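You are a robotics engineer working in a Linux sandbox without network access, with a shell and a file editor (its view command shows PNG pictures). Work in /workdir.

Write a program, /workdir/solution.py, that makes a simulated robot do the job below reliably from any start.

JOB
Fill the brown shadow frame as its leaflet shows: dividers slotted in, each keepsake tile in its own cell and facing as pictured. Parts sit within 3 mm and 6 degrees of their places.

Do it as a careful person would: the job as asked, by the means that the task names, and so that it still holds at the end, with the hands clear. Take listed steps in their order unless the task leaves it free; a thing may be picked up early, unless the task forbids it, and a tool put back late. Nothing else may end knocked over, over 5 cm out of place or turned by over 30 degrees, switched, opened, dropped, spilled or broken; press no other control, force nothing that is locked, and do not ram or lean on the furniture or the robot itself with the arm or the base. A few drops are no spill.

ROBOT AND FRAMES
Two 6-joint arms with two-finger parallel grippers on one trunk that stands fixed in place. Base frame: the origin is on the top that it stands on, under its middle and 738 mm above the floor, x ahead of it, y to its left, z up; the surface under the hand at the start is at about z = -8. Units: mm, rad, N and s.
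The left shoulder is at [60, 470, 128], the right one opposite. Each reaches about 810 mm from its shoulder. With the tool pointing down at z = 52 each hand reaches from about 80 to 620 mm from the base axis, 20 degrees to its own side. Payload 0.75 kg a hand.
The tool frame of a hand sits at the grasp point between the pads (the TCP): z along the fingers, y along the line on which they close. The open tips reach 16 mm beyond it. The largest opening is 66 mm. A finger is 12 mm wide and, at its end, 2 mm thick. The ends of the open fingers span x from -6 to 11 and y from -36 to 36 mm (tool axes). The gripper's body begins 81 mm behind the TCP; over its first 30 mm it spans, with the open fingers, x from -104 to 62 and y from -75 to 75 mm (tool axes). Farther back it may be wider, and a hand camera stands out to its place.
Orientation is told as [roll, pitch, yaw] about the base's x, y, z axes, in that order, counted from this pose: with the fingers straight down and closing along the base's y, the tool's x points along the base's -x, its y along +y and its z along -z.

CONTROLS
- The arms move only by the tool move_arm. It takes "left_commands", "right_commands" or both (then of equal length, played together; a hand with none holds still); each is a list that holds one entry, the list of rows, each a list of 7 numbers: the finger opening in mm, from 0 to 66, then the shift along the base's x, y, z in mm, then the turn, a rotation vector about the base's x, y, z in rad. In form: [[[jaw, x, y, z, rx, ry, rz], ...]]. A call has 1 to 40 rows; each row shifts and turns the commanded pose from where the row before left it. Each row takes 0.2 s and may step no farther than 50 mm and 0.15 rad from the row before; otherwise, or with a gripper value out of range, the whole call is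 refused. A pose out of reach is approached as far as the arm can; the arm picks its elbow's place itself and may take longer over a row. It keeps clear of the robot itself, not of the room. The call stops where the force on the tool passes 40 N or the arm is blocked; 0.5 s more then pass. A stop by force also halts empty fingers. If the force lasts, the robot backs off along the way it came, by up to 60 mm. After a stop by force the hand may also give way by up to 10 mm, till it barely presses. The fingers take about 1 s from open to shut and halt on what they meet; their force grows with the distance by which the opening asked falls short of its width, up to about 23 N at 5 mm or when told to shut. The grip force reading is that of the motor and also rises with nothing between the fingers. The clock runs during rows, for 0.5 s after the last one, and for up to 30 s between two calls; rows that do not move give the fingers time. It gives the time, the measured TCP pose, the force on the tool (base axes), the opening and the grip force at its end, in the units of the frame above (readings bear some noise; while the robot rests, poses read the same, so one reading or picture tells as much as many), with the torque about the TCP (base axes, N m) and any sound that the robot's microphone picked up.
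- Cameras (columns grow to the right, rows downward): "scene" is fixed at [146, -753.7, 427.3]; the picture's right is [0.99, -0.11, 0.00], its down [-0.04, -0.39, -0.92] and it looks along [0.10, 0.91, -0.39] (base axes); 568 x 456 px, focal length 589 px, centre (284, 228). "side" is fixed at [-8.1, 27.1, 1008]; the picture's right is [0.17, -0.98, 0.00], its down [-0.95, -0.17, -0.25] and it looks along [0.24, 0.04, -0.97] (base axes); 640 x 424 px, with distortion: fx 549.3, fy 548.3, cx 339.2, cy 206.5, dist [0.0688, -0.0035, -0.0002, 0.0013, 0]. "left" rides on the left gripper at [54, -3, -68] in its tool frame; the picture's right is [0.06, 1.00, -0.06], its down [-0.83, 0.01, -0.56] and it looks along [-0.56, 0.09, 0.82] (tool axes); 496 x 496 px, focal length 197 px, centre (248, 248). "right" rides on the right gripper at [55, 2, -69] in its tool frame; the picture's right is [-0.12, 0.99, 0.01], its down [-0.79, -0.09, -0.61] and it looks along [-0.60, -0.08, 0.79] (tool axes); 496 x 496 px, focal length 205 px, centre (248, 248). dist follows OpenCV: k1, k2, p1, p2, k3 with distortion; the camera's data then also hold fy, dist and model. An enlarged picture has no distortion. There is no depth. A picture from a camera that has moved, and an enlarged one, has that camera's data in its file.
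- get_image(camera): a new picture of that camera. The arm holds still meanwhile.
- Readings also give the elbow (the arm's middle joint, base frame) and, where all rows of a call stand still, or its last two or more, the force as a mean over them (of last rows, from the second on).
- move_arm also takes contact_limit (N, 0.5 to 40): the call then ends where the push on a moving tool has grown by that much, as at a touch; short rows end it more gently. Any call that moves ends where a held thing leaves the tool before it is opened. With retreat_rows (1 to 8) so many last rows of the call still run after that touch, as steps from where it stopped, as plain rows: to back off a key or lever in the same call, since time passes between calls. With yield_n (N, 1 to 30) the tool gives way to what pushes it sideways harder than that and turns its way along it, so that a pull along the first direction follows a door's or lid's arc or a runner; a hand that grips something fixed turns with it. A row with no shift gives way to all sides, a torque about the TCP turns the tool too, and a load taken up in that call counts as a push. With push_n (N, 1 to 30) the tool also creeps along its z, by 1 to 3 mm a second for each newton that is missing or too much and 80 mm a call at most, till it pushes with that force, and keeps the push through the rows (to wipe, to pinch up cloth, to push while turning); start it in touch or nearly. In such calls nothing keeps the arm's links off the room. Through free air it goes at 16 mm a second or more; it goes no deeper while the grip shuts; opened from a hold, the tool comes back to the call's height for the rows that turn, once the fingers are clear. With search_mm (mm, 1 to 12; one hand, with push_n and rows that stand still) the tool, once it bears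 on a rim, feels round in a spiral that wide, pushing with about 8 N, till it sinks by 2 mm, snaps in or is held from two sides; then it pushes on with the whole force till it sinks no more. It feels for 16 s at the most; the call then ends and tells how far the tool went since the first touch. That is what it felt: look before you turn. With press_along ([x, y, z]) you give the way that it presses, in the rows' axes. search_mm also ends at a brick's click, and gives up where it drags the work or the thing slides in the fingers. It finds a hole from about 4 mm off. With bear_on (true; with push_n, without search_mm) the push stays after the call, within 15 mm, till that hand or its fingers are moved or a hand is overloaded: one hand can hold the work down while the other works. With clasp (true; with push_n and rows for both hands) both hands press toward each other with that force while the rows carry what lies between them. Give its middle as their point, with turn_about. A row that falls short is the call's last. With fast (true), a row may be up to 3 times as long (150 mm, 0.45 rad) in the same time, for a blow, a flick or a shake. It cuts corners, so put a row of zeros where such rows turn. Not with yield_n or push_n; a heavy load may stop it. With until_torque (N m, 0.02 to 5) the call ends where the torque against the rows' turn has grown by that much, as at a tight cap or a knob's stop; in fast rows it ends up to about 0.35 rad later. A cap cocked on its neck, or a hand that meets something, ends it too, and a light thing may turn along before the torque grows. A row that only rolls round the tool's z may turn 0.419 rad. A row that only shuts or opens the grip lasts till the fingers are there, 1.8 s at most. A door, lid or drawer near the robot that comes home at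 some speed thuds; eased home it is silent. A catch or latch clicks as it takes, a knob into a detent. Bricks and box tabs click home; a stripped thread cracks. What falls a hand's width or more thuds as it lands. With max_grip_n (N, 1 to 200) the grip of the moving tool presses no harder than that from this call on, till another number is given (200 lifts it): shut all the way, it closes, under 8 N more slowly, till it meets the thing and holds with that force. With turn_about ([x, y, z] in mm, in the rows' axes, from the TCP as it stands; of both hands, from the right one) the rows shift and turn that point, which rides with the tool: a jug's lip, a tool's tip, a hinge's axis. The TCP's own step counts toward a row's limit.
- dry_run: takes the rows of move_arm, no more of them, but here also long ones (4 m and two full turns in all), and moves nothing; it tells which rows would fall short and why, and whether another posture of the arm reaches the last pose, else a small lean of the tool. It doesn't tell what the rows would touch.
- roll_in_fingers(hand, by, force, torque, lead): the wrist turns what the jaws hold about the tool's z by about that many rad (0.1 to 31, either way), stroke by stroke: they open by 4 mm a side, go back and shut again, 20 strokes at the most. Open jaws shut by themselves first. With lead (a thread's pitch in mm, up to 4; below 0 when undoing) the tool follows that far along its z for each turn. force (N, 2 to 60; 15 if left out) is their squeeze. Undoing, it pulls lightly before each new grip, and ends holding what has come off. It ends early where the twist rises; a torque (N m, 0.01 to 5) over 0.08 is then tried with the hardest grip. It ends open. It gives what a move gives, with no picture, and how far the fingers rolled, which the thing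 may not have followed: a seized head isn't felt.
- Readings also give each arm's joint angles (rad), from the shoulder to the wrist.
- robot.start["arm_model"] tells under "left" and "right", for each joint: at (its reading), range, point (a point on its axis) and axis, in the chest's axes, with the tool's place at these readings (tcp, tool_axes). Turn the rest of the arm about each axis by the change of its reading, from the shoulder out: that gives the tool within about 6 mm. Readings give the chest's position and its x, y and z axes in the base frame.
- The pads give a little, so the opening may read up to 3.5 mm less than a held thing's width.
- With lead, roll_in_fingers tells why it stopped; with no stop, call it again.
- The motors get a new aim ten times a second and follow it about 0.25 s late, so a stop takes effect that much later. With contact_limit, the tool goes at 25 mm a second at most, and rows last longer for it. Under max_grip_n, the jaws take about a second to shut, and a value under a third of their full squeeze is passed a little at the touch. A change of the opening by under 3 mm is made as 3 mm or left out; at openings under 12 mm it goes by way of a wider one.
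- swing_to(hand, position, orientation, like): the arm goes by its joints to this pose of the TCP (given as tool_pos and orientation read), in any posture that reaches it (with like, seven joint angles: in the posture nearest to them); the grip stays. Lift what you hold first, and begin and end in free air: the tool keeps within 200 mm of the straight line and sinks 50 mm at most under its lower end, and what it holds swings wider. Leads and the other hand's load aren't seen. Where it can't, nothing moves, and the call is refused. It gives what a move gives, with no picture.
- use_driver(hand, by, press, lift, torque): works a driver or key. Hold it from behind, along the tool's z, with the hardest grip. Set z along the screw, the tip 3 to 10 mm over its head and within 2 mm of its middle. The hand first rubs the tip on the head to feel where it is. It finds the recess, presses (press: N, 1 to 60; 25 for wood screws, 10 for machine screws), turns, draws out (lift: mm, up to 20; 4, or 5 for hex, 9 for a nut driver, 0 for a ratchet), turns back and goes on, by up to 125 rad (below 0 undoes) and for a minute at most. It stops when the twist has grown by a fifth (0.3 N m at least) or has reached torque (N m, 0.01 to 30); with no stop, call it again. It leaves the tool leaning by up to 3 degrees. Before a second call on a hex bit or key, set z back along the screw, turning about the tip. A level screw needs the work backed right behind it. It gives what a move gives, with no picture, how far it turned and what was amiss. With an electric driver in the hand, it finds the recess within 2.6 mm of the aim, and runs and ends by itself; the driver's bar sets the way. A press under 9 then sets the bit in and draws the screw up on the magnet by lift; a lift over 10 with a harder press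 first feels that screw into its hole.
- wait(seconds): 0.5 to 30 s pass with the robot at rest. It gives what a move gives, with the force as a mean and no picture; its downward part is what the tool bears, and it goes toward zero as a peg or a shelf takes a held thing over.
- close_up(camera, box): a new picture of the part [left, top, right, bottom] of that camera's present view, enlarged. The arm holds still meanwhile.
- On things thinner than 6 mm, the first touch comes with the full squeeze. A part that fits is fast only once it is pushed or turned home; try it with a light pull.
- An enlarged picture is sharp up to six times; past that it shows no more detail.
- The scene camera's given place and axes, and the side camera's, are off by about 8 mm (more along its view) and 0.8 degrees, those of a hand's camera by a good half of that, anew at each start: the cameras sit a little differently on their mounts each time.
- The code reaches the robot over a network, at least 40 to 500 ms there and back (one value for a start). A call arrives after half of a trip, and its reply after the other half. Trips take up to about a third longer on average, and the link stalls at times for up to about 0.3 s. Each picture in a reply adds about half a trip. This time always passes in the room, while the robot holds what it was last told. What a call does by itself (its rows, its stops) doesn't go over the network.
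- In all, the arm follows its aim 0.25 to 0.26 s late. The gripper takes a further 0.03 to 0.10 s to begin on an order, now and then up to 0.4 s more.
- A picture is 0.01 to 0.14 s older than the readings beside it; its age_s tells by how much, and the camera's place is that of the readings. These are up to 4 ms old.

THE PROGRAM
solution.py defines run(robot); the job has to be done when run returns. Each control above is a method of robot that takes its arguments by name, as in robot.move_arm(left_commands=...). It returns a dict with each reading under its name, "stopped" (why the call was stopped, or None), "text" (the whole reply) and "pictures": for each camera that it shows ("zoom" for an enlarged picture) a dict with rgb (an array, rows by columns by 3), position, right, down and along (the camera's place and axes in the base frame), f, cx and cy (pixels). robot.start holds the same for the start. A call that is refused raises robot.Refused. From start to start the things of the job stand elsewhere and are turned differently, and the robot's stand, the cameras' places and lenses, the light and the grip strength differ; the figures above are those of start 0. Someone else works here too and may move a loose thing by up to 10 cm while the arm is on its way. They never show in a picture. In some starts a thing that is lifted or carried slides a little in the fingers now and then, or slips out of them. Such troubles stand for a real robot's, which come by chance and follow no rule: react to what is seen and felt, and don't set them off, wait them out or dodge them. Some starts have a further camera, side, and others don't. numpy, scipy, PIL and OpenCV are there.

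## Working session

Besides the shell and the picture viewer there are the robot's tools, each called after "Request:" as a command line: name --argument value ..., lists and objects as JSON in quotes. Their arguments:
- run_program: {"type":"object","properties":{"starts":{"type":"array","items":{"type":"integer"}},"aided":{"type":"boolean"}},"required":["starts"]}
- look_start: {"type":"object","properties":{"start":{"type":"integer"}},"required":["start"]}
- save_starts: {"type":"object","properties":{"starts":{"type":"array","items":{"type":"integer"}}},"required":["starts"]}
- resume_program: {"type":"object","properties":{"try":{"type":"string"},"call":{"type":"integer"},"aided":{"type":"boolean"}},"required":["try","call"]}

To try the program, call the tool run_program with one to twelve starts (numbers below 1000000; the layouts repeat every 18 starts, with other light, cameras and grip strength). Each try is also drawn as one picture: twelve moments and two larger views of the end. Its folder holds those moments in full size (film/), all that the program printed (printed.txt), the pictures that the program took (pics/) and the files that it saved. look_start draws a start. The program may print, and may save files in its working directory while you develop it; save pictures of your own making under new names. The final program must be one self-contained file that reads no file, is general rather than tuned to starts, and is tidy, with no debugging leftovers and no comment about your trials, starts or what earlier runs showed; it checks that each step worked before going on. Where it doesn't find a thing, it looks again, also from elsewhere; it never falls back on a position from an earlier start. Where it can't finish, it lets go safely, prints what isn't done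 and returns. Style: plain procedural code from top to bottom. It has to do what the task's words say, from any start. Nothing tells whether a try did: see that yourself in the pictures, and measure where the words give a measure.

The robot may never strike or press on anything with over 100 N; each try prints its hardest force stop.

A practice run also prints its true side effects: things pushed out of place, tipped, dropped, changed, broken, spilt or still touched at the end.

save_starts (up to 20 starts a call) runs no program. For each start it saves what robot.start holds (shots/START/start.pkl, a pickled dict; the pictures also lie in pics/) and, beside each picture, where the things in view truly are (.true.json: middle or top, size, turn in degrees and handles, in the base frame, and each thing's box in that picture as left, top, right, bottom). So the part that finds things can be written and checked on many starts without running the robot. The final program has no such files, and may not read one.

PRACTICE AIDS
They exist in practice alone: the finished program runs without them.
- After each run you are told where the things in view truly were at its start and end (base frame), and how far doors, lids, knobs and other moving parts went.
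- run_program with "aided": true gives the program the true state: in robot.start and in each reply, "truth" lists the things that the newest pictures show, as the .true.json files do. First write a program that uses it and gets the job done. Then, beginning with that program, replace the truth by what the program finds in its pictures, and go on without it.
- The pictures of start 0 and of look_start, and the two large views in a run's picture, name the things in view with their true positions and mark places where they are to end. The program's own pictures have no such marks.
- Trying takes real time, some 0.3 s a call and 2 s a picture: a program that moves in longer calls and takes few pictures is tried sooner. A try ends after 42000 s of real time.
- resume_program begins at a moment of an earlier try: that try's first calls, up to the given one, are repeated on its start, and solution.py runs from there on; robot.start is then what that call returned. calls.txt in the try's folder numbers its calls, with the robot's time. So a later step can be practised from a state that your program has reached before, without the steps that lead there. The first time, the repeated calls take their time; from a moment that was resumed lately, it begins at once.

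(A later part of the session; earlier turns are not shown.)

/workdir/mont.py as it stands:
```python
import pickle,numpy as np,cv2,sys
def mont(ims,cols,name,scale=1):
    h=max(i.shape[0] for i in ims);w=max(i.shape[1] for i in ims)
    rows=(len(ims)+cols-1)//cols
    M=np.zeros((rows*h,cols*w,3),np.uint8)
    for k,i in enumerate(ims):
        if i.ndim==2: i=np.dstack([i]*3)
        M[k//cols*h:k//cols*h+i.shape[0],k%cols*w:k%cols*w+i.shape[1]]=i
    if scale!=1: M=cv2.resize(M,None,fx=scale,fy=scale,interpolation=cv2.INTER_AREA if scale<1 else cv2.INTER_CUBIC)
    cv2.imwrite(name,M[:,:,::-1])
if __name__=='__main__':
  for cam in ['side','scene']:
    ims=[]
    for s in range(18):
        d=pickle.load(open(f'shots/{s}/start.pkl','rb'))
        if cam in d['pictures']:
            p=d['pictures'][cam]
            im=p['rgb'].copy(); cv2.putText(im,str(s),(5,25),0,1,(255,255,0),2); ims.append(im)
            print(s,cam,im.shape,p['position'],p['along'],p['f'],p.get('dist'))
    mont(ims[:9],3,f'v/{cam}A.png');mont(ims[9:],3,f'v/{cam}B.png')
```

View /workdir/runs/003_start0/film.png

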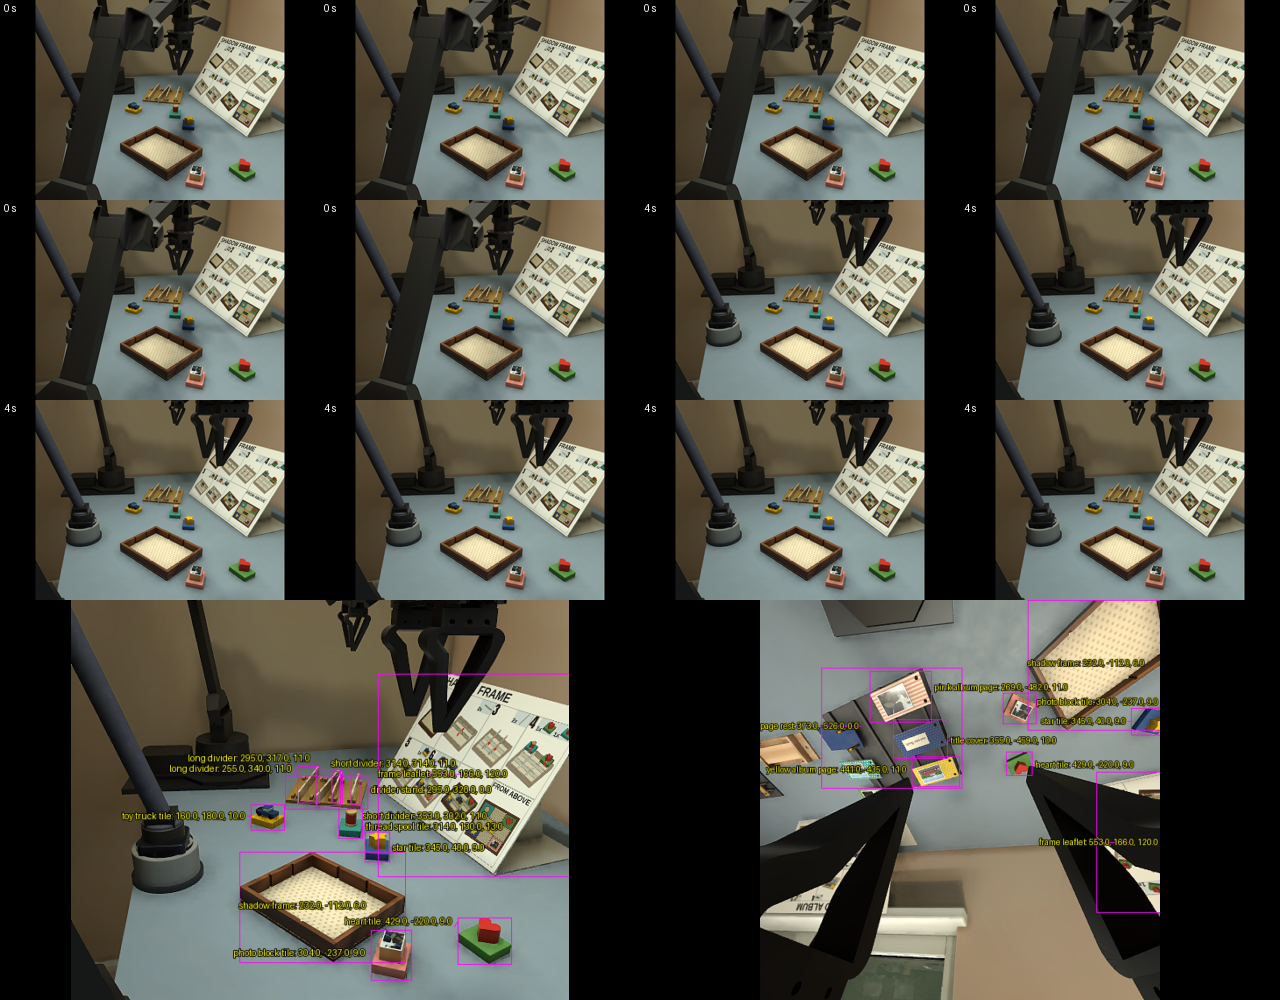

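```bash
cd /workdir; cat > m.py <<'E'
import sys,cv2,glob
from mont import mont
a=sys.argv[1:]
cols=int(a[0]); sc=float(a[1])
ims=[]
for f in a[2:]:
    im=cv2.imread(f)[:,:,::-1].copy()
    cv2.putText(im,f.split('/')[-1][:-4],(3,14),0,0.5,(255,255,0),1)
    ims.append(im)
mont(ims,cols,'v/m.png',sc)
E
python3 m.py 3 1 runs/003_start0/pics/00[234589]_zoom.png
```

```text
(no output)
```

View /workdir/v/m.png

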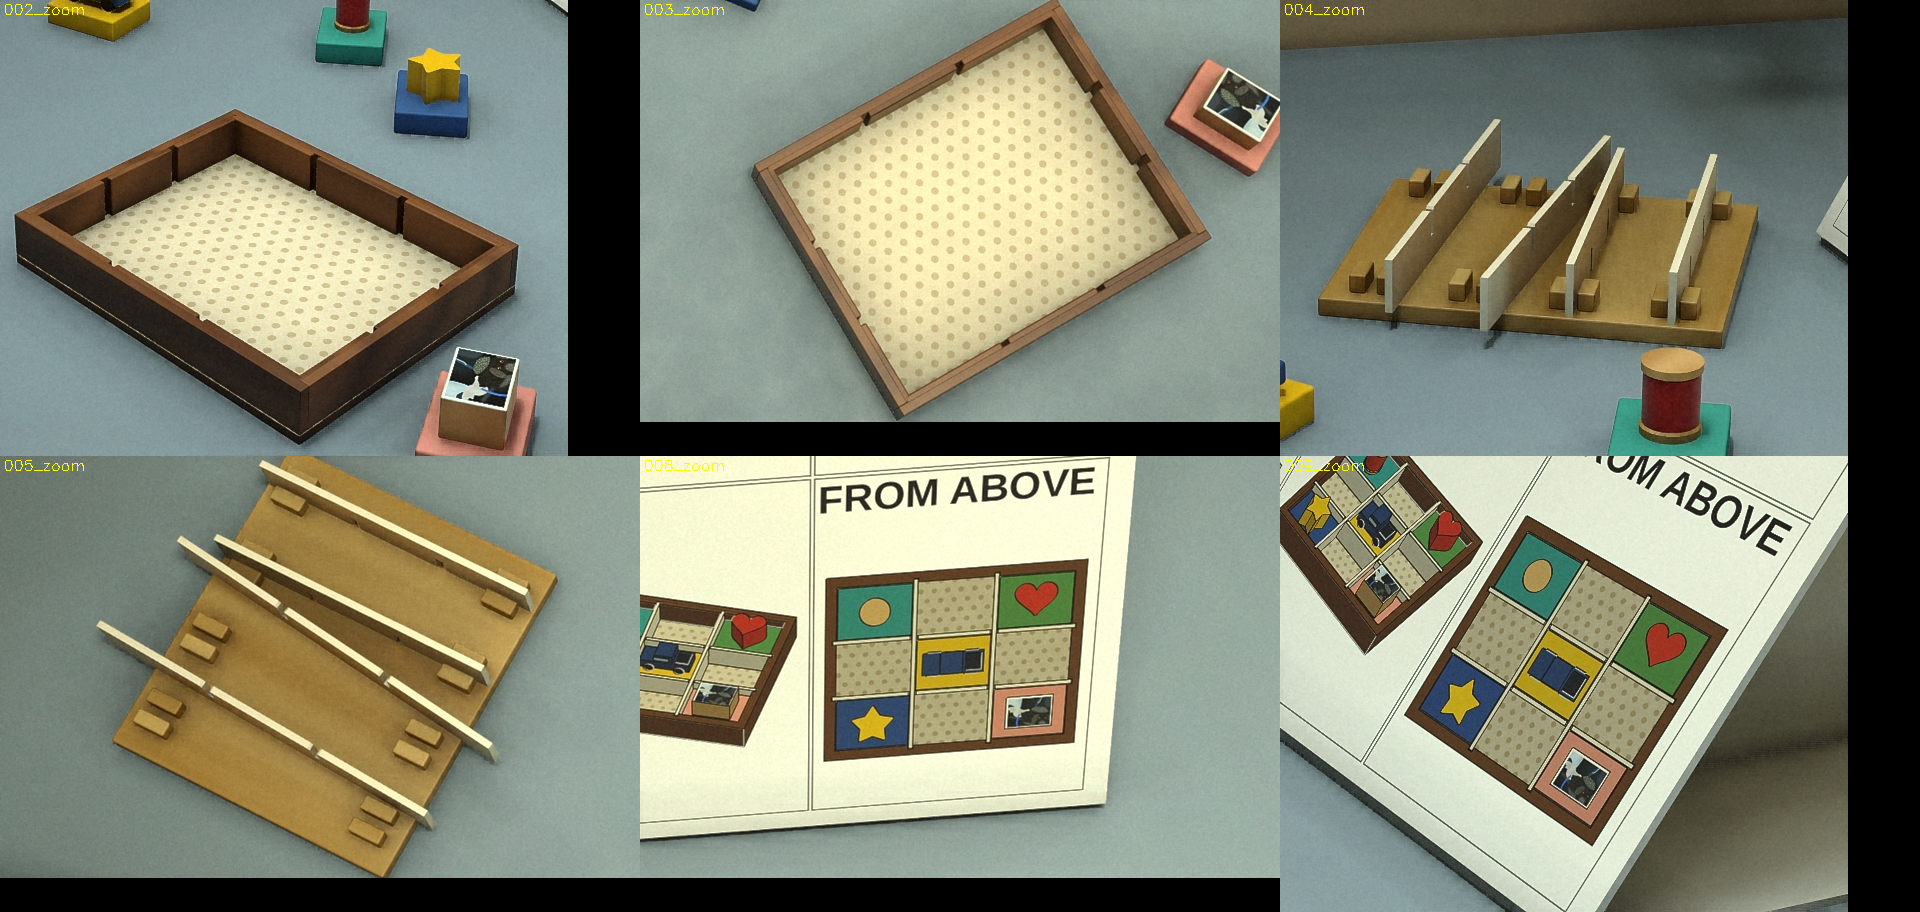

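```bash
cd /workdir; cat > solution.py <<'E'
import numpy as np, cv2, pickle, os, time
def run(robot):
    print(os.getcwd(), os.cpu_count())
    def show(tag,r): print(tag,r['time'],r['left_tool_pos'],r['left_orientation'],r['left_joint angles'],r['left_force'],r['stopped'])
    def mv(rows,**k): return robot.move_arm(left_commands=[rows],**k)
    t=time.time()
    show('s',robot.start)
    r=robot.move_arm(right_commands=[[[66,0,-30,10,0,0,0]]*10],left_commands=[[[66,-10,-25,-15,0,0,0]]*10]); show('go',r)
    for i in range(3): show('wait',robot.wait(seconds=1))
    for i in range(2): show('zero',mv([[66,0,0,0,0,0,0]]))
    for ax in range(3):
        for sg,n in((1,7),(-1,9)):
            for i in range(n):
                row=[66,0,0,0,0,0,0]; row[1+ax]=sg*1.0
                show(f'{"xyz"[ax]}{sg:+d}',mv([row]))
    for sg,n in((1,6),(-1,8)):
        for i in range(n): show(f'yaw{sg}',mv([[66,0,0,0,0,0,sg*0.005]]))
    print(time.time()-t)
    print(robot.dry_run(left_commands=[[[66,600,0,0,0,0,0],[66,-600,0,0,0,0,3.0],[66,0,0,0,0,0,3.0]]]))
    r=mv([[3,0,0,0,0,0,0]]);print(r['text'])
    robot.get_image(camera='left')
    robot.close_up(camera='left',box=[168,150,328,310])
    r=mv([[30,0,0,0,0,0,0]]);print(r['left_opening'])
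    robot.get_image(camera='left')
E
```

```text
(no output)
```

Request:
run_program --starts '[0]' --aided true

```text
start 0: the program ran to its end; ended at 60 s after 74 calls; force stops 0; side effects: none; picture: runs/004_start0/film.png
truly, at the start (base frame, mm): shadow frame middle [232.0, -112.0, 6.0], turned 130.0 degrees; long divider middle [255.0, 340.0, 11.0], turned -110.0 degrees; short divider middle [314.0, 314.0, 11.0], turned 73.0 degrees; long divider middle [295.0, 317.0, 11.0], turned -114.0 degrees; short divider middle [353.0, 302.0, 11.0], turned 73.0 degrees; toy truck tile middle [160.0, 180.0, 10.0], turned 142.0 degrees; thread spool tile middle [314.0, 130.0, 13.0], turned 77.0 degrees; heart tile middle [429.0, -220.0, 9.0], turned -64.0 degrees; star tile middle [345.0, 40.0, 9.0], turned 77.0 degrees; photo block tile middle [304.0, -237.0, 9.0], turned 66.0 degrees; divider stand middle [295.0, 320.0, 0.0], turned -107.0 degrees; frame leaflet middle [553.0, 166.0, 120.0], turned -75.0 degrees
truly, at the end (base frame, mm): shadow frame middle [232.0, -112.0, 6.0], turned 130.0 degrees; long divider middle [255.0, 340.0, 11.0], turned -110.0 degrees; short divider middle [314.0, 314.0, 11.0], turned 73.0 degrees; long divider middle [295.0, 317.0, 11.0], turned -114.0 degrees; short divider middle [353.0, 302.0, 11.0], turned 73.0 degrees; toy truck tile middle [160.0, 180.0, 10.0], turned 142.0 degrees; thread spool tile middle [314.0, 130.0, 13.0], turned 77.0 degrees; heart tile middle [429.0, -220.0, 9.0], turned -64.0 degrees; star tile middle [345.0, 40.0, 9.0], turned 77.0 degrees; photo block tile middle [304.0, -237.0, 9.0], turned 66.0 degrees; divider stand middle [295.0, 320.0, 0.0], turned -107.0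 degrees; frame leaflet middle [553.0, 166.0, 120.0], turned -75.0 degrees; title cover middle [355.0, -459.0, 10.0], turned -75.0 degrees; pink album page middle [269.0, -482.0, 11.0], turned -75.0 degrees; yellow album page middle [441.0, -435.0, 11.0], turned -75.0 degrees; page rest middle [373.0, -526.0, 0.0], turned -75.0 degrees
', 'centre': [295.0, 317.0, 11.0], 'size': [173.0, 3.0, 22.0], 'yaw': -114.0, 'tilt': 0, 'foot_top_z': [0.0, 22.0]}, {'name': 'short divider', 'centre': [353.0, 302.0, 11.0], 'size': [137.0, 3.0, 22.0], 'yaw': 73.0, 'tilt': 0, 'foot_top_z': [0.0, 22.0]}, {'name': 'toy truck tile', 'centre': [160.0, 180.0, 10.0], 'size': [53.0, 41.0, 36.0], 'yaw': 142.0, 'tilt': 0, 'foot_top_z': [-8.0, 28.0]}, {'name': 'thread spool tile', 'centre': [314.0, 130.0, 13.0], 'size': [53.0, 41.0, 41.0], 'yaw': 77.0, 'tilt': 0, 'foot_top_z': [-8.0, 33.0]}, {'name': 'heart tile', 'centre': [429.0, -220.0, 9.0], 'size': [53.0, 41.0, 34.0], 'yaw': -64.0, 'tilt': 0, 'foot_top_z': [-8.0, 26.0]}, {'name': 'star tile', 'centre': [345.0, 40.0, 9.0], 'size': [53.0, 41.0, 34.0], 'yaw': 77.0, 'tilt': 0, 'foot_top_z': [-8.0, 26.0]}, {'name': 'photo block tile', 'centre': [304.0, -237.0, 9.0], 'size': [53.0, 41.0, 34.0], 'yaw': 66.0, 'tilt': 0, 'foot_top_z': [-8.0, 26.0]}, {'name': 'divider stand', 'centre': [295.0, 320.0, 0.0], 'size': [140.0, 160.0, 16.0], 'yaw': -107.0, 'tilt': 0, 'foot_top_z': [-8.0, 8.0]}, {'name': 'frame leaflet', 'centre': [553.0, 166.0, 120.0], 'size': [403.0, 185.0, 255.0], 'yaw': -75.0, 'tilt': 0, 'foot_top_z': [-8.0, 247.0]}, {'name': 'title cover', 'centre': [355.0, -459.0, 10.0], 'size': [116.0, 58.0, 3.0], 'yaw': -75.0, 'tilt': 0, 'foot_top_z': [8.0, 11.0]}, {'name': 'yellow album page', 'centre': [441.0, -435.0, 11.0], 'size': [115.0, 56.0, 6.0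], 'yaw': -75.0, 'tilt': 0, 'foot_top_z': [8.0, 14.0]}, {'name': 'page rest', 'centre': [373.0, -526.0, 0.0], 'size': [264.0, 241.0, 16.0], 'yaw': -75.0, 'tilt': 0, 'foot_top_z': [-8.0, 8.0]}], 'pictures': {}}
time: 58.8
left_tool_pos: [255.1, 75.2, 108.9]
left_orientation: [0.016, 0.01, -0.002]
left_force: [-0.4, 0.6, -0.3]
left_mean force: [-0.32, 0.54, 0.43]
left_torque: [-0.01, -0.02, 0.03]
left_opening: 3.6
left_gripper_force: 0.1
left_joint angles: [1.11, 0.339, 0.0, 1.511, 0.003, 1.312, 1.108]
left_elbow: [129.0, 330.0, 390.9]
right_tool_pos: [287.5, -330.8, 334.3]
right_orientation: [-0.005, 0.014, 0.011]
right_force: [1.4, 1.4, 1.0]
right_mean force: [1.27, 1.19, 1.32]
right_torque: [0.01, -0.02, -0.01]
right_opening: 66.1
right_gripper_force: 0.1
right_joint angles: [0.546, -0.239, 0.0, 1.468, 0.003, 1.927, 0.538]
right_elbow: [49.0, -477.1, 434.1]
left joints allow a turn about the tool's z of: [4.014, -1.92]
chest position: [0.0, 0.1, 128.0]
chest axes: [[1.0, 0.0, 0.0], [0.0, 1.0, 0.0], [0.0, 0.0, 1.0]]
29.7
```

```bash
cd /workdir; d=$(ls -d runs/* | tail -1); cat $d/printed.txt | head -75 | sed 's/, / /g'; python3 m.py 3 1 $(ls $d/pics/*.png | tail -3)
```

```text
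/workdir/runs/004_start0 2
s 0.0 [357.1 324.9 260.7] [0.009 0.019 0.002] [0.454 -0.077 0.0 1.553 0.0 1.688 0.456] [0.2 -0.5 -0.1] None
go 2.6 [254.5 82.5 109.2] [0.023 0.014 0.0] [1.105 0.321 0.0 1.536 0.003 1.311 1.103] [-1.0 2.4 -0.2] None
wait 4.2 [255.1 81.7 108.6] [0.023 0.014 0.002] [1.105 0.325 0.0 1.534 0.003 1.311 1.103] [-0.4 2.2 0.0] None
wait 5.7 [255.1 81.7 108.6] [0.023 0.014 0.002] [1.105 0.325 0.0 1.534 0.003 1.311 1.103] [-0.6 1.8 -0.7] None
wait 7.3 [255.1 81.7 108.6] [0.023 0.014 0.002] [1.105 0.325 0.0 1.534 0.003 1.311 1.103] [-0.5 2.1 -0.7] None
zero 8.1 [255.1 81.7 108.6] [0.023 0.014 0.002] [1.105 0.325 0.0 1.534 0.003 1.311 1.103] [-0.8 2.5 -0.4] None
zero 8.8 [255.1 81.7 108.6] [0.023 0.014 0.002] [1.105 0.325 0.0 1.534 0.003 1.311 1.103] [-1.1 2.1 -0.3] None
x+1 9.6 [255.3 81.3 108.2] [0.023 0.014 0.002] [1.105 0.326 0.0 1.532 0.003 1.311 1.103] [-1.2 2.7 -0.7] None
x+1 10.4 [255.7 80.5 107.9] [0.023 0.014 0.002] [1.105 0.33 0.0 1.527 0.003 1.311 1.103] [-1.2 2.2 -0.5] None
x+1 11.2 [256.2 79.3 108.3] [0.021 0.014 0.002] [1.105 0.332 0.0 1.522 0.003 1.312 1.103] [-1.0 2.4 -0.5] None
x+1 12.0 [256.4 79.0 107.9] [0.021 0.014 0.002] [1.105 0.333 0.0 1.52 0.003 1.312 1.103] [-1.6 2.9 -0.1] None
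x+1 12.7 [257.0 78.1 108.6] [0.021 0.014 0.0] [1.103 0.337 0.0 1.515 0.003 1.314 1.103] [-1.2 2.0 -0.7] None
x+1 13.5 [258.2 78.6 108.3] [0.021 0.014 0.0] [1.101 0.337 0.0 1.515 0.003 1.314 1.1] [-1.8 2.7 -0.1] None
x+1 14.3 [258.7 78.9 108.1] [0.021 0.014 0.0] [1.1 0.339 0.0 1.515 0.003 1.314 1.098] [-1.3 2.1 -0.5] None
x-1 15.1 [258.7 78.8 108.1] [0.021 0.014 0.0] [1.1 0.339 0.0 1.515 0.003 1.314 1.098] [-0.3 1.4 -0.3] None
x-1 15.9 [258.7 78.8 108.2] [0.021 0.014 0.0] [1.1 0.339 0.0 1.515 0.003 1.314 1.098] [-1.7 2.8 0.2] None
x-1 16.6 [258.7 78.7 108.2] [0.021 0.014 0.0] [1.1 0.339 0.0 1.515 0.003 1.314 1.098] [0.3 1.3 1.2] None
x-1 17.4 [258.8 78.6 108.2] [0.021 0.014 0.0] [1.1 0.339 0.0 1.515 0.003 1.312 1.098] [-0.8 1.5 -0.6] None
x-1 18.2 [258.9 78.5 108.2] [0.019 0.012 0.002] [1.1 0.339 0.0 1.515 0.003 1.312 1.098] [0.2 0.4 0.2] None
x-1 19.0 [258.8 78.5 108.2] [0.019 0.012 0.005] [1.1 0.339 0.0 1.515 0.003 1.312 1.103] [0.0 0.3 -0.7] None
x-1 19.8 [258.1 77.6 108.3] [0.017 0.012 0.005] [1.101 0.339 0.0 1.515 0.003 1.311 1.105] [0.8 -1.4 0.8] None
x-1 20.5 [257.9 77.3 108.3] [0.017 0.012 0.005] [1.103 0.339 0.0 1.515 0.003 1.309 1.107] [0.5 -0.8 -0.2] None
x-1 21.3 [257.8 77.3 108.3] [0.017 0.012 0.005] [1.103 0.339 0.0 1.515 0.003 1.309 1.107] [1.0 -1.1 -0.2] None
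y+1 22.1 [257.7 78.0 107.2] [0.019 0.012 0.005] [1.103 0.337 0.0 1.518 0.003 1.309 1.107] [1.2 -1.5 0.7] None
y+1 22.9 [257.2 78.7 106.1] [0.021 0.014 0.006] [1.103 0.337 0.0 1.522 0.003 1.307 1.107] [1.6 -2.0 0.7] None
y+1 23.6 [256.9 79.6 105.3] [0.023 0.014 0.005] [1.103 0.337 0.0 1.525 0.003 1.306 1.107] [0.8 -2.0 0.1] None
y+1 24.4 [256.6 80.3 104.1] [0.025 0.016 0.005] [1.103 0.337 0.0 1.529 0.003 1.304 1.107] [0.8 -2.1 -0.2] None
y+1 25.2 [255.9 81.3 103.2] [0.028 0.016 0.005] [1.103 0.335 0.0 1.536 0.003 1.302 1.107] [0.6 -1.3 0.0] None
y+1 26.0 [255.8 81.5 103.3] [0.026 0.016 0.005] [1.103 0.335 0.0 1.536 0.003 1.302 1.107] [1.1 -3.0 -0.2] None
y+1 26.8 [255.2 82.9 103.5] [0.028 0.017 0.005] [1.103 0.33 0.0 1.543 0.003 1.3 1.107] [0.5 -2.8 0.4] None
y-1 27.5 [255.1 83.0 103.5] [0.028 0.017 0.005] [1.103 0.33 0.0 1.545 0.003 1.3 1.107] [0.2 -1.3 0.0] None
y-1 28.3 [255.0 83.1 103.5] [0.028 0.017 0.005] [1.103 0.33 0.0 1.545 0.003 1.3 1.107] [0.0 -0.7 -0.7] None
y-1 29.1 [255.0 83.2 103.5] [0.028 0.017 0.005] [1.103 0.33 0.0 1.545 0.003 1.3 1.107] [0.3 -0.3 -0.5] None
y-1 29.9 [254.9 83.4 103.5] [0.03 0.017 0.005] [1.103 0.33 0.0 1.545 0.003 1.302 1.107] [-0.2 1.4 -1.0] None
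y-1 30.7 [254.8 83.7 103.5] [0.03 0.017 0.005] [1.103 0.33 0.0 1.545 0.003 1.304 1.107] [-0.3 1.6 0.2] None
y-1 31.4 [255.3 82.7 104.7] [0.028 0.017 0.005] [1.103 0.33 0.0 1.539 0.003 1.306 1.107] [-0.7 1.3 -1.2] None
y-1 32.2 [255.4 80.9 107.1] [0.024 0.014 0.005] [1.103 0.33 0.0 1.531 0.003 1.309 1.107] [-0.8 2.5 0.4] None
y-1 33.0 [255.8 80.4 107.8] [0.023 0.014 0.005] [1.105 0.33 0.0 1.529 0.003 1.309 1.108] [-0.3 2.2 -0.2] None
y-1 33.8 [255.8 78.2 107.7] [0.021 0.014 0.005] [1.105 0.335 0.0 1.52 0.003 1.311 1.108] [-1.0 2.5 -0.1] None
z+1 34.5 [255.5 78.2 107.7] [0.021 0.014 0.005] [1.107 0.335 0.0 1.52 0.003 1.311 1.11] [-1.3 2.3 -1.1] None
z+1 35.3 [255.2 78.9 107.8] [0.025 0.016 0.005] [1.107 0.335 0.0 1.518 0.003 1.316 1.11] [-1.7 1.8 -1.3] None
z+1 36.1 [255.5 77.8 109.4] [0.023 0.014 0.005] [1.107 0.335 0.0 1.513 0.003 1.319 1.11] [-0.5 3.3 -1.1] None
z+1 36.9 [255.1 78.2 109.5] [0.025 0.016 0.005] [1.107 0.335 0.0 1.513 0.003 1.321 1.11] [-0.3 1.7 0.0] None
z+1 37.7 [255.0 78.7 109.5] [0.028 0.016 0.005] [1.107 0.335 0.0 1.513 0.003 1.325 1.11] [-0.9 1.2 -0.7] None
z+1 38.5 [255.0 78.7 110.2] [0.028 0.018 0.005] [1.107 0.335 0.0 1.511 0.003 1.328 1.11] [-0.1 1.4 -0.4] None
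z+1 39.2 [254.9 78.8 110.7] [0.03 0.018 0.005] [1.107 0.335 0.0 1.51 0.003 1.33 1.11] [-1.0 0.7 -1.4] None
z-1 40.0 [254.9 78.8 110.8] [0.03 0.018 0.005] [1.107 0.335 0.0 1.508 0.003 1.332 1.11] [-0.4 0.4 -0.6] None
z-1 40.8 [255.6 77.7 111.0] [0.024 0.016 0.005] [1.107 0.335 0.0 1.508 0.003 1.326 1.11] [-0.3 0.6 -0.5] None
z-1 41.6 [255.6 77.7 111.0] [0.024 0.016 0.005] [1.107 0.335 0.0 1.508 0.003 1.326 1.11] [-1.0 0.8 -0.8] None
z-1 42.3 [255.7 77.2 110.9] [0.023 0.014 0.005] [1.107 0.335 0.0 1.508 0.003 1.323 1.11] [0.7 1.6 -0.5] None
z-1 43.1 [255.9 76.7 110.9] [0.019 0.012 0.005] [1.107 0.335 0.0 1.508 0.003 1.321 1.11] [0.3 0.6 1.0] None
z-1 43.9 [256.0 76.3 111.0] [0.016 0.011 0.005] [1.107 0.335 0.0 1.508 0.003 1.318 1.11] [0.0 0.6 0.5] None
z-1 44.7 [256.2 76.0 111.0] [0.014 0.011 0.005] [1.107 0.335 0.0 1.508 0.003 1.316 1.11] [-0.4 0.7 -0.4] None
z-1 45.5 [256.8 74.7 111.0] [0.009 0.007 0.005] [1.107 0.335 0.0 1.51 0.003 1.309 1.11] [1.6 -0.6 1.3] None
z-1 46.2 [256.8 74.7 111.0] [0.009 0.007 0.005] [1.107 0.335 0.0 1.51 0.003 1.309 1.11] [-0.2 -0.8 0.8] None
yaw1 47.0 [256.8 74.7 111.0] [0.009 0.007 0.005] [1.107 0.335 0.0 1.51 0.003 1.309 1.11] [1.7 0.0 0.7] None
yaw1 47.8 [256.7 75.1 110.2] [0.011 0.007 0.016] [1.108 0.335 0.0 1.511 0.003 1.307 1.122] [1.5 -0.8 0.5] None
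yaw1 48.6 [256.7 75.1 110.2] [0.011 0.007 0.017] [1.108 0.335 0.0 1.511 0.003 1.307 1.122] [0.8 -0.8 0.1] None
yaw1 49.4 [256.8 75.2 110.2] [0.011 0.007 0.017] [1.108 0.335 0.0 1.511 0.002 1.307 1.124] [-0.2 -0.6 0.2] None
yaw1 50.1 [256.9 75.2 110.2] [0.01 0.006 0.028] [1.108 0.335 0.0 1.511 0.002 1.307 1.134] [0.5 0.3 -0.5] None
yaw1 50.9 [256.9 75.2 110.2] [0.01 0.006 0.028] [1.108 0.335 0.0 1.511 0.002 1.307 1.134] [1.0 -0.3 1.6] None
yaw-1 51.7 [256.8 75.4 110.2] [0.011 0.007 0.03] [1.108 0.335 0.0 1.511 0.002 1.307 1.136] [-0.3 1.0 0.0] None
yaw-1 52.5 [256.9 75.3 110.1] [0.011 0.005 0.03] [1.108 0.335 0.0 1.511 0.002 1.307 1.136] [0.2 0.3 1.0] None
yaw-1 53.2 [256.9 75.4 109.8] [0.012 0.005 0.03] [1.108 0.337 0.0 1.511 0.002 1.307 1.136] [-0.1 0.2 -0.1] None
yaw-1 54.0 [256.1 74.8 109.7] [0.012 0.005 0.023] [1.11 0.337 0.0 1.511 0.0 1.307 1.133] [0.3 -0.3 0.4] None
yaw-1 54.8 [256.1 74.8 109.7] [0.012 0.005 0.023] [1.11 0.337 0.0 1.511 0.0 1.307 1.133] [-0.8 -0.1 1.0] None
yaw-1 55.6 [256.2 74.8 109.7] [0.012 0.005 0.016] [1.11 0.337 0.0 1.511 0.0 1.307 1.126] [-0.4 -0.4 -0.4] None
yaw-1 56.4 [256.1 75.2 109.7] [0.014 0.005 0.01] [1.11 0.337 0.0 1.511 -0.002 1.309 1.121] [-1.2 1.4 -0.3] None
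yaw-1 57.1 [255.8 75.4 109.3] [0.018 0.005 0.003] [1.11 0.339 0.0 1.511 -0.002 1.311 1.114] [-0.1 1.5 0.0] None
29.58527970314026
{'stopped': None 'text': 'left hand would fall short: row 1 2 3 (row 1: the arm is stretched; short by 374.0 mm and 0.0 rad; another posture of the arm reaches the last pose)' 'left hand would fall short': 'row 1 2 3 (row 1: the arm is stretched; short by 374.0 mm and 0.0 rad; another posture of the arm reaches the last pose)' 'truth': [{'name': 'shadow frame' 'centre': [232.0 -112.0 6.0] 'size': [184.0 148.0 27.0] 'yaw': 130.0 'tilt': 0 'foot_top_z': [-8.0 19.0]} {'name': 'long divider' 'centre': [255.0 340.0 11.0] 'size': [173.0 3.0 22.0] 'yaw': -110.0 'tilt': 0 'foot_top_z': [0.0 22.0]} {'name': 'short divider' 'centre': [314.0 314.0 11.0] 'size': [137.0 3.0 22.0] 'yaw': 73.0 'tilt': 0 'foot_top_z': [0.0 22.0]} {'name': 'long divider' 'centre': [295.0 317.0 11.0] 'size': [173.0 3.0 22.0] 'yaw': -114.0 'tilt': 0 'foot_top_z': [0.0 22.0]} {'name': 'short divider' 'centre': [353.0 302.0 11.0] 'size': [137.0 3.0 22.0] 'yaw': 73.0 'tilt': 0 'foot_top_z': [0.0 22.0]} {'name': 'toy truck tile' 'centre': [160.0 180.0 10.0] 'size': [53.0 41.0 36.0] 'yaw': 142.0 'tilt': 0 'foot_top_z': [-8.0 28.0]} {'name': 'thread spool tile' 'centre': [314.0 130.0 13.0] 'size': [53.0 41.0 41.0] 'yaw': 77.0 'tilt': 0 'foot_top_z': [-8.0 33.0]} {'name': 'heart tile' 'centre': [429.0 -220.0 9.0] 'size': [53.0 41.0 34.0] 'yaw': -64.0 'tilt': 0 'foot_top_z': [-8.0 26.0]} {'name': 'star tile' 'centre': [345.0 40.0 9.0] 'size': [53.0 41.0 34.0] 'yaw': 77.0 'tilt': 0 'foot_top_z': [-8.0 26.0]} {'name': 'photo block tile' 'centre': [304.0 -237.0 9.0] 'size': [53.0 41.0 34.0] 'yaw': 66.0 'tilt': 0 'foot_top_z': [-8.0 26.0]} {'name': 'divider stand' 'centre': [295.0 320.0 0.0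] 'size': [140.0 160.0 16.0] 'yaw': -107.0 'tilt': 0 'foot_top_z': [-8.0 8.0]} {'name': 'frame leaflet' 'centre': [553.0 166.0 120.0] 'size': [403.0 185.0 255.0] 'yaw': -75.0 'tilt': 0 'foot_top_z': [-8.0 247.0]} {'name': 'title cover' 'centre': [355.0 -459.0 10.0] 'size': [116.0 58.0 3.0] 'yaw': -75.0 'tilt': 0 'foot_top_z': [8.0 11.0]} {'name': 'yellow album page' 'centre': [441.0 -435.0 11.0] 'size': [115.0 56.0 6.0] 'yaw': -75.0 'tilt': 0 'foot_top_z': [8.0 14.0]} {'name': 'page rest' 'centre': [373.0 -526.0 0.0] 'size': [264.0 241.0 16.0] 'yaw': -75.0 'tilt': 0 'foot_top_z': [-8.0 8.0]}] 'pictures': {}}
time: 58.8
left_tool_pos: [255.1 75.2 108.9]
left_orientation: [0.016 0.01 -0.002]
```

View /workdir/v/m.png

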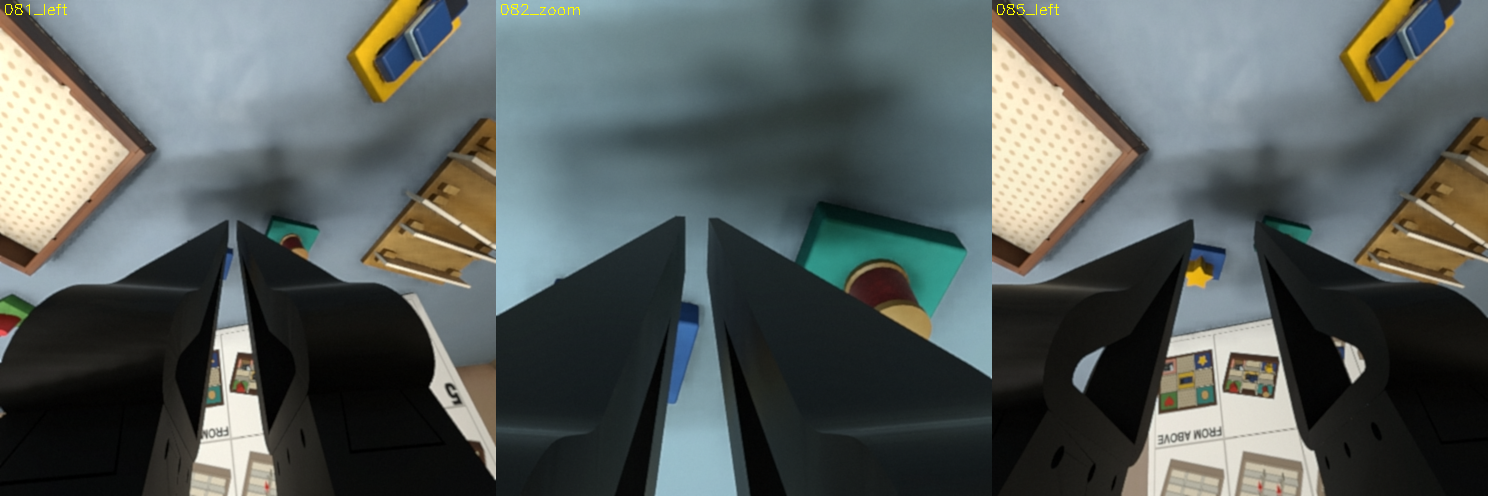

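```bash
cd /workdir; mkdir -p dev; cat > dev/k0.py <<'E'
import numpy as np, cv2, pickle
from scipy.spatial.transform import Rotation as Rot
DOWN=np.diag([-1.,1.,-1.])
def rot(v): return Rot.from_rotvec(v).as_matrix()
def rotvec(R): return Rot.from_matrix(R).as_rotvec()
def pose(R=np.eye(3),p=(0,0,0)):
    T=np.eye(4);T[:3,:3]=R;T[:3,3]=p;return T
inv=np.linalg.inv
def read_pose(r,h): return pose(Rot.from_euler('xyz',r[h+'_orientation']).as_matrix()@DOWN,r[h+'_tool_pos'])
def cam_pose(p): return pose(Rot.from_matrix(np.c_[p['right'],p['down'],p['along']]).as_matrix(),p['position'])
def app(T,P): return np.asarray(P,float)@T[:3,:3].T+T[:3,3]
def proj(p,X): return np.stack([p['cx']+p['f']*X[...,0]/X[...,2],p['cy']+p['f']*X[...,1]/X[...,2]],-1)
J=[0,1,3,4,5,6]
def fk(m,q,all=False):
    T=pose(p=(0,0,128.));ax=[]
    for i,j in enumerate(J):
        a=np.array(m['axis'][j]);a/=np.linalg.norm(a);c=np.array(m['point'][j])
        ax.append((app(T,c),T[:3,:3]@a))
        R=rot(a*(q[i]-m['at'][j]));T=T@pose(R,c-R@c)
    T=T@pose(Rot.from_matrix(np.array(m['tool_axes']).T).as_matrix(),m['tcp'])
    return (T,ax) if all else T
class Arm:
    def __init__(s,robot):
        s.robot=robot;s.r=robot.start;s.cmd={h:read_pose(s.r,h) for h in('left','right')};s.jaw={'left':66,'right':66}
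    def rows(s,h,Ts,**k):
        rows=[];c=s.cmd[h]
        for T in Ts:
            rows.append([float(s.jaw[h])]+[float(x) for x in np.r_[T[:3,3]-c[:3,3],rotvec(T[:3,:3]@c[:3,:3].T)]]);c=T
        for i in range(0,len(rows),40):
            s.r=s.robot.move_arm(**{h+'_commands':[rows[i:i+40]]},**k)
            if s.r['stopped']:
                print('stopped',s.r['stopped']);s.cmd[h]=read_pose(s.r,h);return s.r
        s.cmd[h]=c
        return s.r
    def go(s,h,T,step=30,**k):
        c=s.cmd[h];d=T[:3,3]-c[:3,3];w=rotvec(T[:3,:3]@c[:3,:3].T)
        n=int(max(np.linalg.norm(d)/step,np.linalg.norm(w)/0.13))+1
        return s.rows(h,[pose(rot(w*t)@c[:3,:3],c[:3,3]+d*t) for t in np.arange(1,n+1)/n]+[T],**k)
    def zoom(s,h,P,margin=20):
        p=s.robot.start['pictures'][h]
        C=read_pose(s.r,h)@inv(read_pose(s.robot.start,h))@cam_pose(p) if h in s.cmd else cam_pose(p)
        uv=proj(p,app(inv(C),P));H,W=p['rgb'].shape[:2]
        lo=np.clip(uv.min(0)-margin,0,[W-30,H-30]);hi=np.clip(uv.max(0)+margin,lo+30,[W,H])
        return s.robot.close_up(camera=h,box=[int(x) for x in (*lo,*hi)])['pictures']['zoom']
def down(p,yaw=0,tilt=(0,0)): return pose(rot([tilt[0],tilt[1],0])@rot([0,0,yaw])@DOWN,p)
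def tbox(t):
    T=pose(rot([0,0,np.radians(t['yaw'])]),t['centre'])
    return app(T,np.array([[a,b,c] for a in(-.5,.5) for b in(-.5,.5) for c in(-.5,.5)])*t['size'])
E
cat > solution.py <<'E'
import sys; sys.path.insert(0,'/workdir/dev')
from k0 import *
def run(robot):
    A=Arm(robot); tr={t['name']:t for t in robot.start['truth']}
    F=tr['shadow frame']; c=np.array(F['centre']); log=[]
    rng=np.random.default_rng(1)
    A.go('right',down([260,-380,280])); A.go('left',down([260,380,280]))
    for h,sg in(('left',1),('right',-1)):
        for i in range(22):
            yaw=-sg*0.6+1.5*np.sin(i*0.7)
            cam=np.array([rng.uniform(190,290),sg*rng.uniform(20,260),rng.uniform(190,330)])
            R=rot([0,0,yaw])@DOWN
            v=R@np.array([-0.12,0,1]);v/=np.linalg.norm(v);w=c-cam;w/=np.linalg.norm(w)
            R=rot(np.cross(v,w)*rng.uniform(.75,1.05))@R
            T=pose(R,cam-R@[54,0,-68])
            r=A.go(h,T)
            p=A.zoom(h,tbox(F),25)
            log.append((h,T,{k:v for k,v in r.items() if k not in('truth','pictures')},p))
        A.go(h,down([260,sg*380,280]))
    pickle.dump((robot.start,log),open('log.pkl','wb'))
E
```

```text
(no output)
```

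Request:
run_program --starts '[1,17]' --aided true

```text
start 1: the program ran to its end; ended at 136 s after 92 calls; force stops 0; side effects: none; picture: runs/005_start1/film.png
truly, at the start (base frame, mm): shadow frame middle [194.0, 36.0, 14.0], turned 14.0 degrees; long divider middle [177.0, 243.0, 19.0], turned -57.0 degrees; short divider middle [250.0, 290.0, 20.0], turned 123.0 degrees; long divider middle [213.0, 266.0, 19.0], turned -57.0 degrees; short divider middle [286.0, 313.0, 20.0], turned 136.0 degrees; toy truck tile middle [322.0, -186.0, 18.0], turned 9.0 degrees; thread spool tile middle [354.0, -294.0, 21.0], turned 73.0 degrees; heart tile middle [247.0, -330.0, 17.0], turned -117.0 degrees; star tile middle [411.0, -23.0, 17.0], turned -47.0 degrees; photo block tile middle [504.0, -176.0, 17.0], turned -15.0 degrees; divider stand middle [231.0, 278.0, 8.0], turned -57.0 degrees; frame leaflet middle [547.0, 76.0, 123.0], turned -77.0 degrees
truly, at the end (base frame, mm): shadow frame middle [194.0, 36.0, 14.0], turned 14.0 degrees; long divider middle [177.0, 243.0, 19.0], turned -57.0 degrees; short divider middle [250.0, 290.0, 20.0], turned 123.0 degrees; long divider middle [213.0, 266.0, 19.0], turned -57.0 degrees; short divider middle [286.0, 313.0, 20.0], turned 136.0 degrees; toy truck tile middle [322.0, -186.0, 18.0], turned 9.0 degrees; thread spool tile middle [354.0, -294.0, 21.0], turned 73.0 degrees; heart tile middle [247.0, -330.0, 17.0], turned -117.0 degrees; star tile middle [411.0, -23.0, 17.0], turned -47.0 degrees; photo block tile middle [504.0, -176.0, 17.0], turned -15.0 degrees; divider stand middle [231.0, 278.0, 8.0], turned -57.0 degrees; pink album page middle [375.0, -518.0, 18.0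], turned -94.0 degrees; title cover middle [472.0, -525.0, 16.0], turned -94.0 degrees; back cover middle [365.0, -676.0, 34.0], turned -94.0 degrees; page rest middle [466.0, -604.0, 7.0], turned -94.0 degrees; yellow album page middle [568.0, -531.0, 18.0], turned -94.0 degrees

start 17: the program ran to its end; ended at 135 s after 92 calls; force stops 0; side effects: none; picture: runs/005_start17/film.png
truly, at the start (base frame, mm): shadow frame middle [225.0, 49.0, 8.0], turned -99.0 degrees; long divider middle [165.0, 269.0, 13.0], turned -99.0 degrees; short divider middle [252.0, 234.0, 13.0], turned 80.0 degrees; long divider middle [203.0, 270.0, 13.0], turned -99.0 degrees; short divider middle [289.0, 227.0, 13.0], turned 80.0 degrees; toy truck tile middle [131.0, -320.0, 12.0], turned 97.0 degrees; thread spool tile middle [150.0, -199.0, 14.0], turned 136.0 degrees; heart tile middle [91.0, -30.0, 11.0], turned 178.0 degrees; star tile middle [217.0, -279.0, 11.0], turned 6.0 degrees; photo block tile middle [284.0, -106.0, 11.0], turned -63.0 degrees; frame leaflet middle [462.0, 18.0, 122.0], turned -91.0 degrees; divider stand middle [234.0, 237.0, 2.0], turned -100.0 degrees
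truly, at the end (base frame, mm): shadow frame middle [225.0, 49.0, 8.0], turned -99.0 degrees; long divider middle [165.0, 269.0, 13.0], turned -99.0 degrees; short divider middle [252.0, 234.0, 13.0], turned 80.0 degrees; long divider middle [203.0, 270.0, 13.0], turned -99.0 degrees; short divider middle [289.0, 227.0, 13.0], turned 80.0 degrees; toy truck tile middle [131.0, -320.0, 12.0], turned 97.0 degrees; thread spool tile middle [150.0, -199.0, 14.0], turned 136.0 degrees; heart tile middle [91.0, -30.0, 11.0], turned 178.0 degrees; star tile middle [217.0, -279.0, 11.0], turned 6.0 degrees; photo block tile middle [284.0, -106.0, 11.0], turned -63.0 degrees; pink album page middle [249.0, -505.0, 14.0], turned -100.0 degrees; title cover middle [344.0, -523.0, 13.0], turned -100.0 degrees; divider stand middle [234.0, 237.0, 2.0], turned -100.0 degrees; page rest middle [331.0, -593.0, 3.0], turned -100.0 degrees; yellow album page middle [440.0, -540.0, 14.0], turned -100.0 degrees; back cover middle [223.0, -647.0, 30.0], turned -100.0 degrees
```

```bash
cd /workdir; d=$(ls -d runs/* | tail -1); python3 m.py 4 0.8 $(ls $d/pics/*zoom.png | awk 'NR%6==0' | head -8)
```

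```text
(no output)
```

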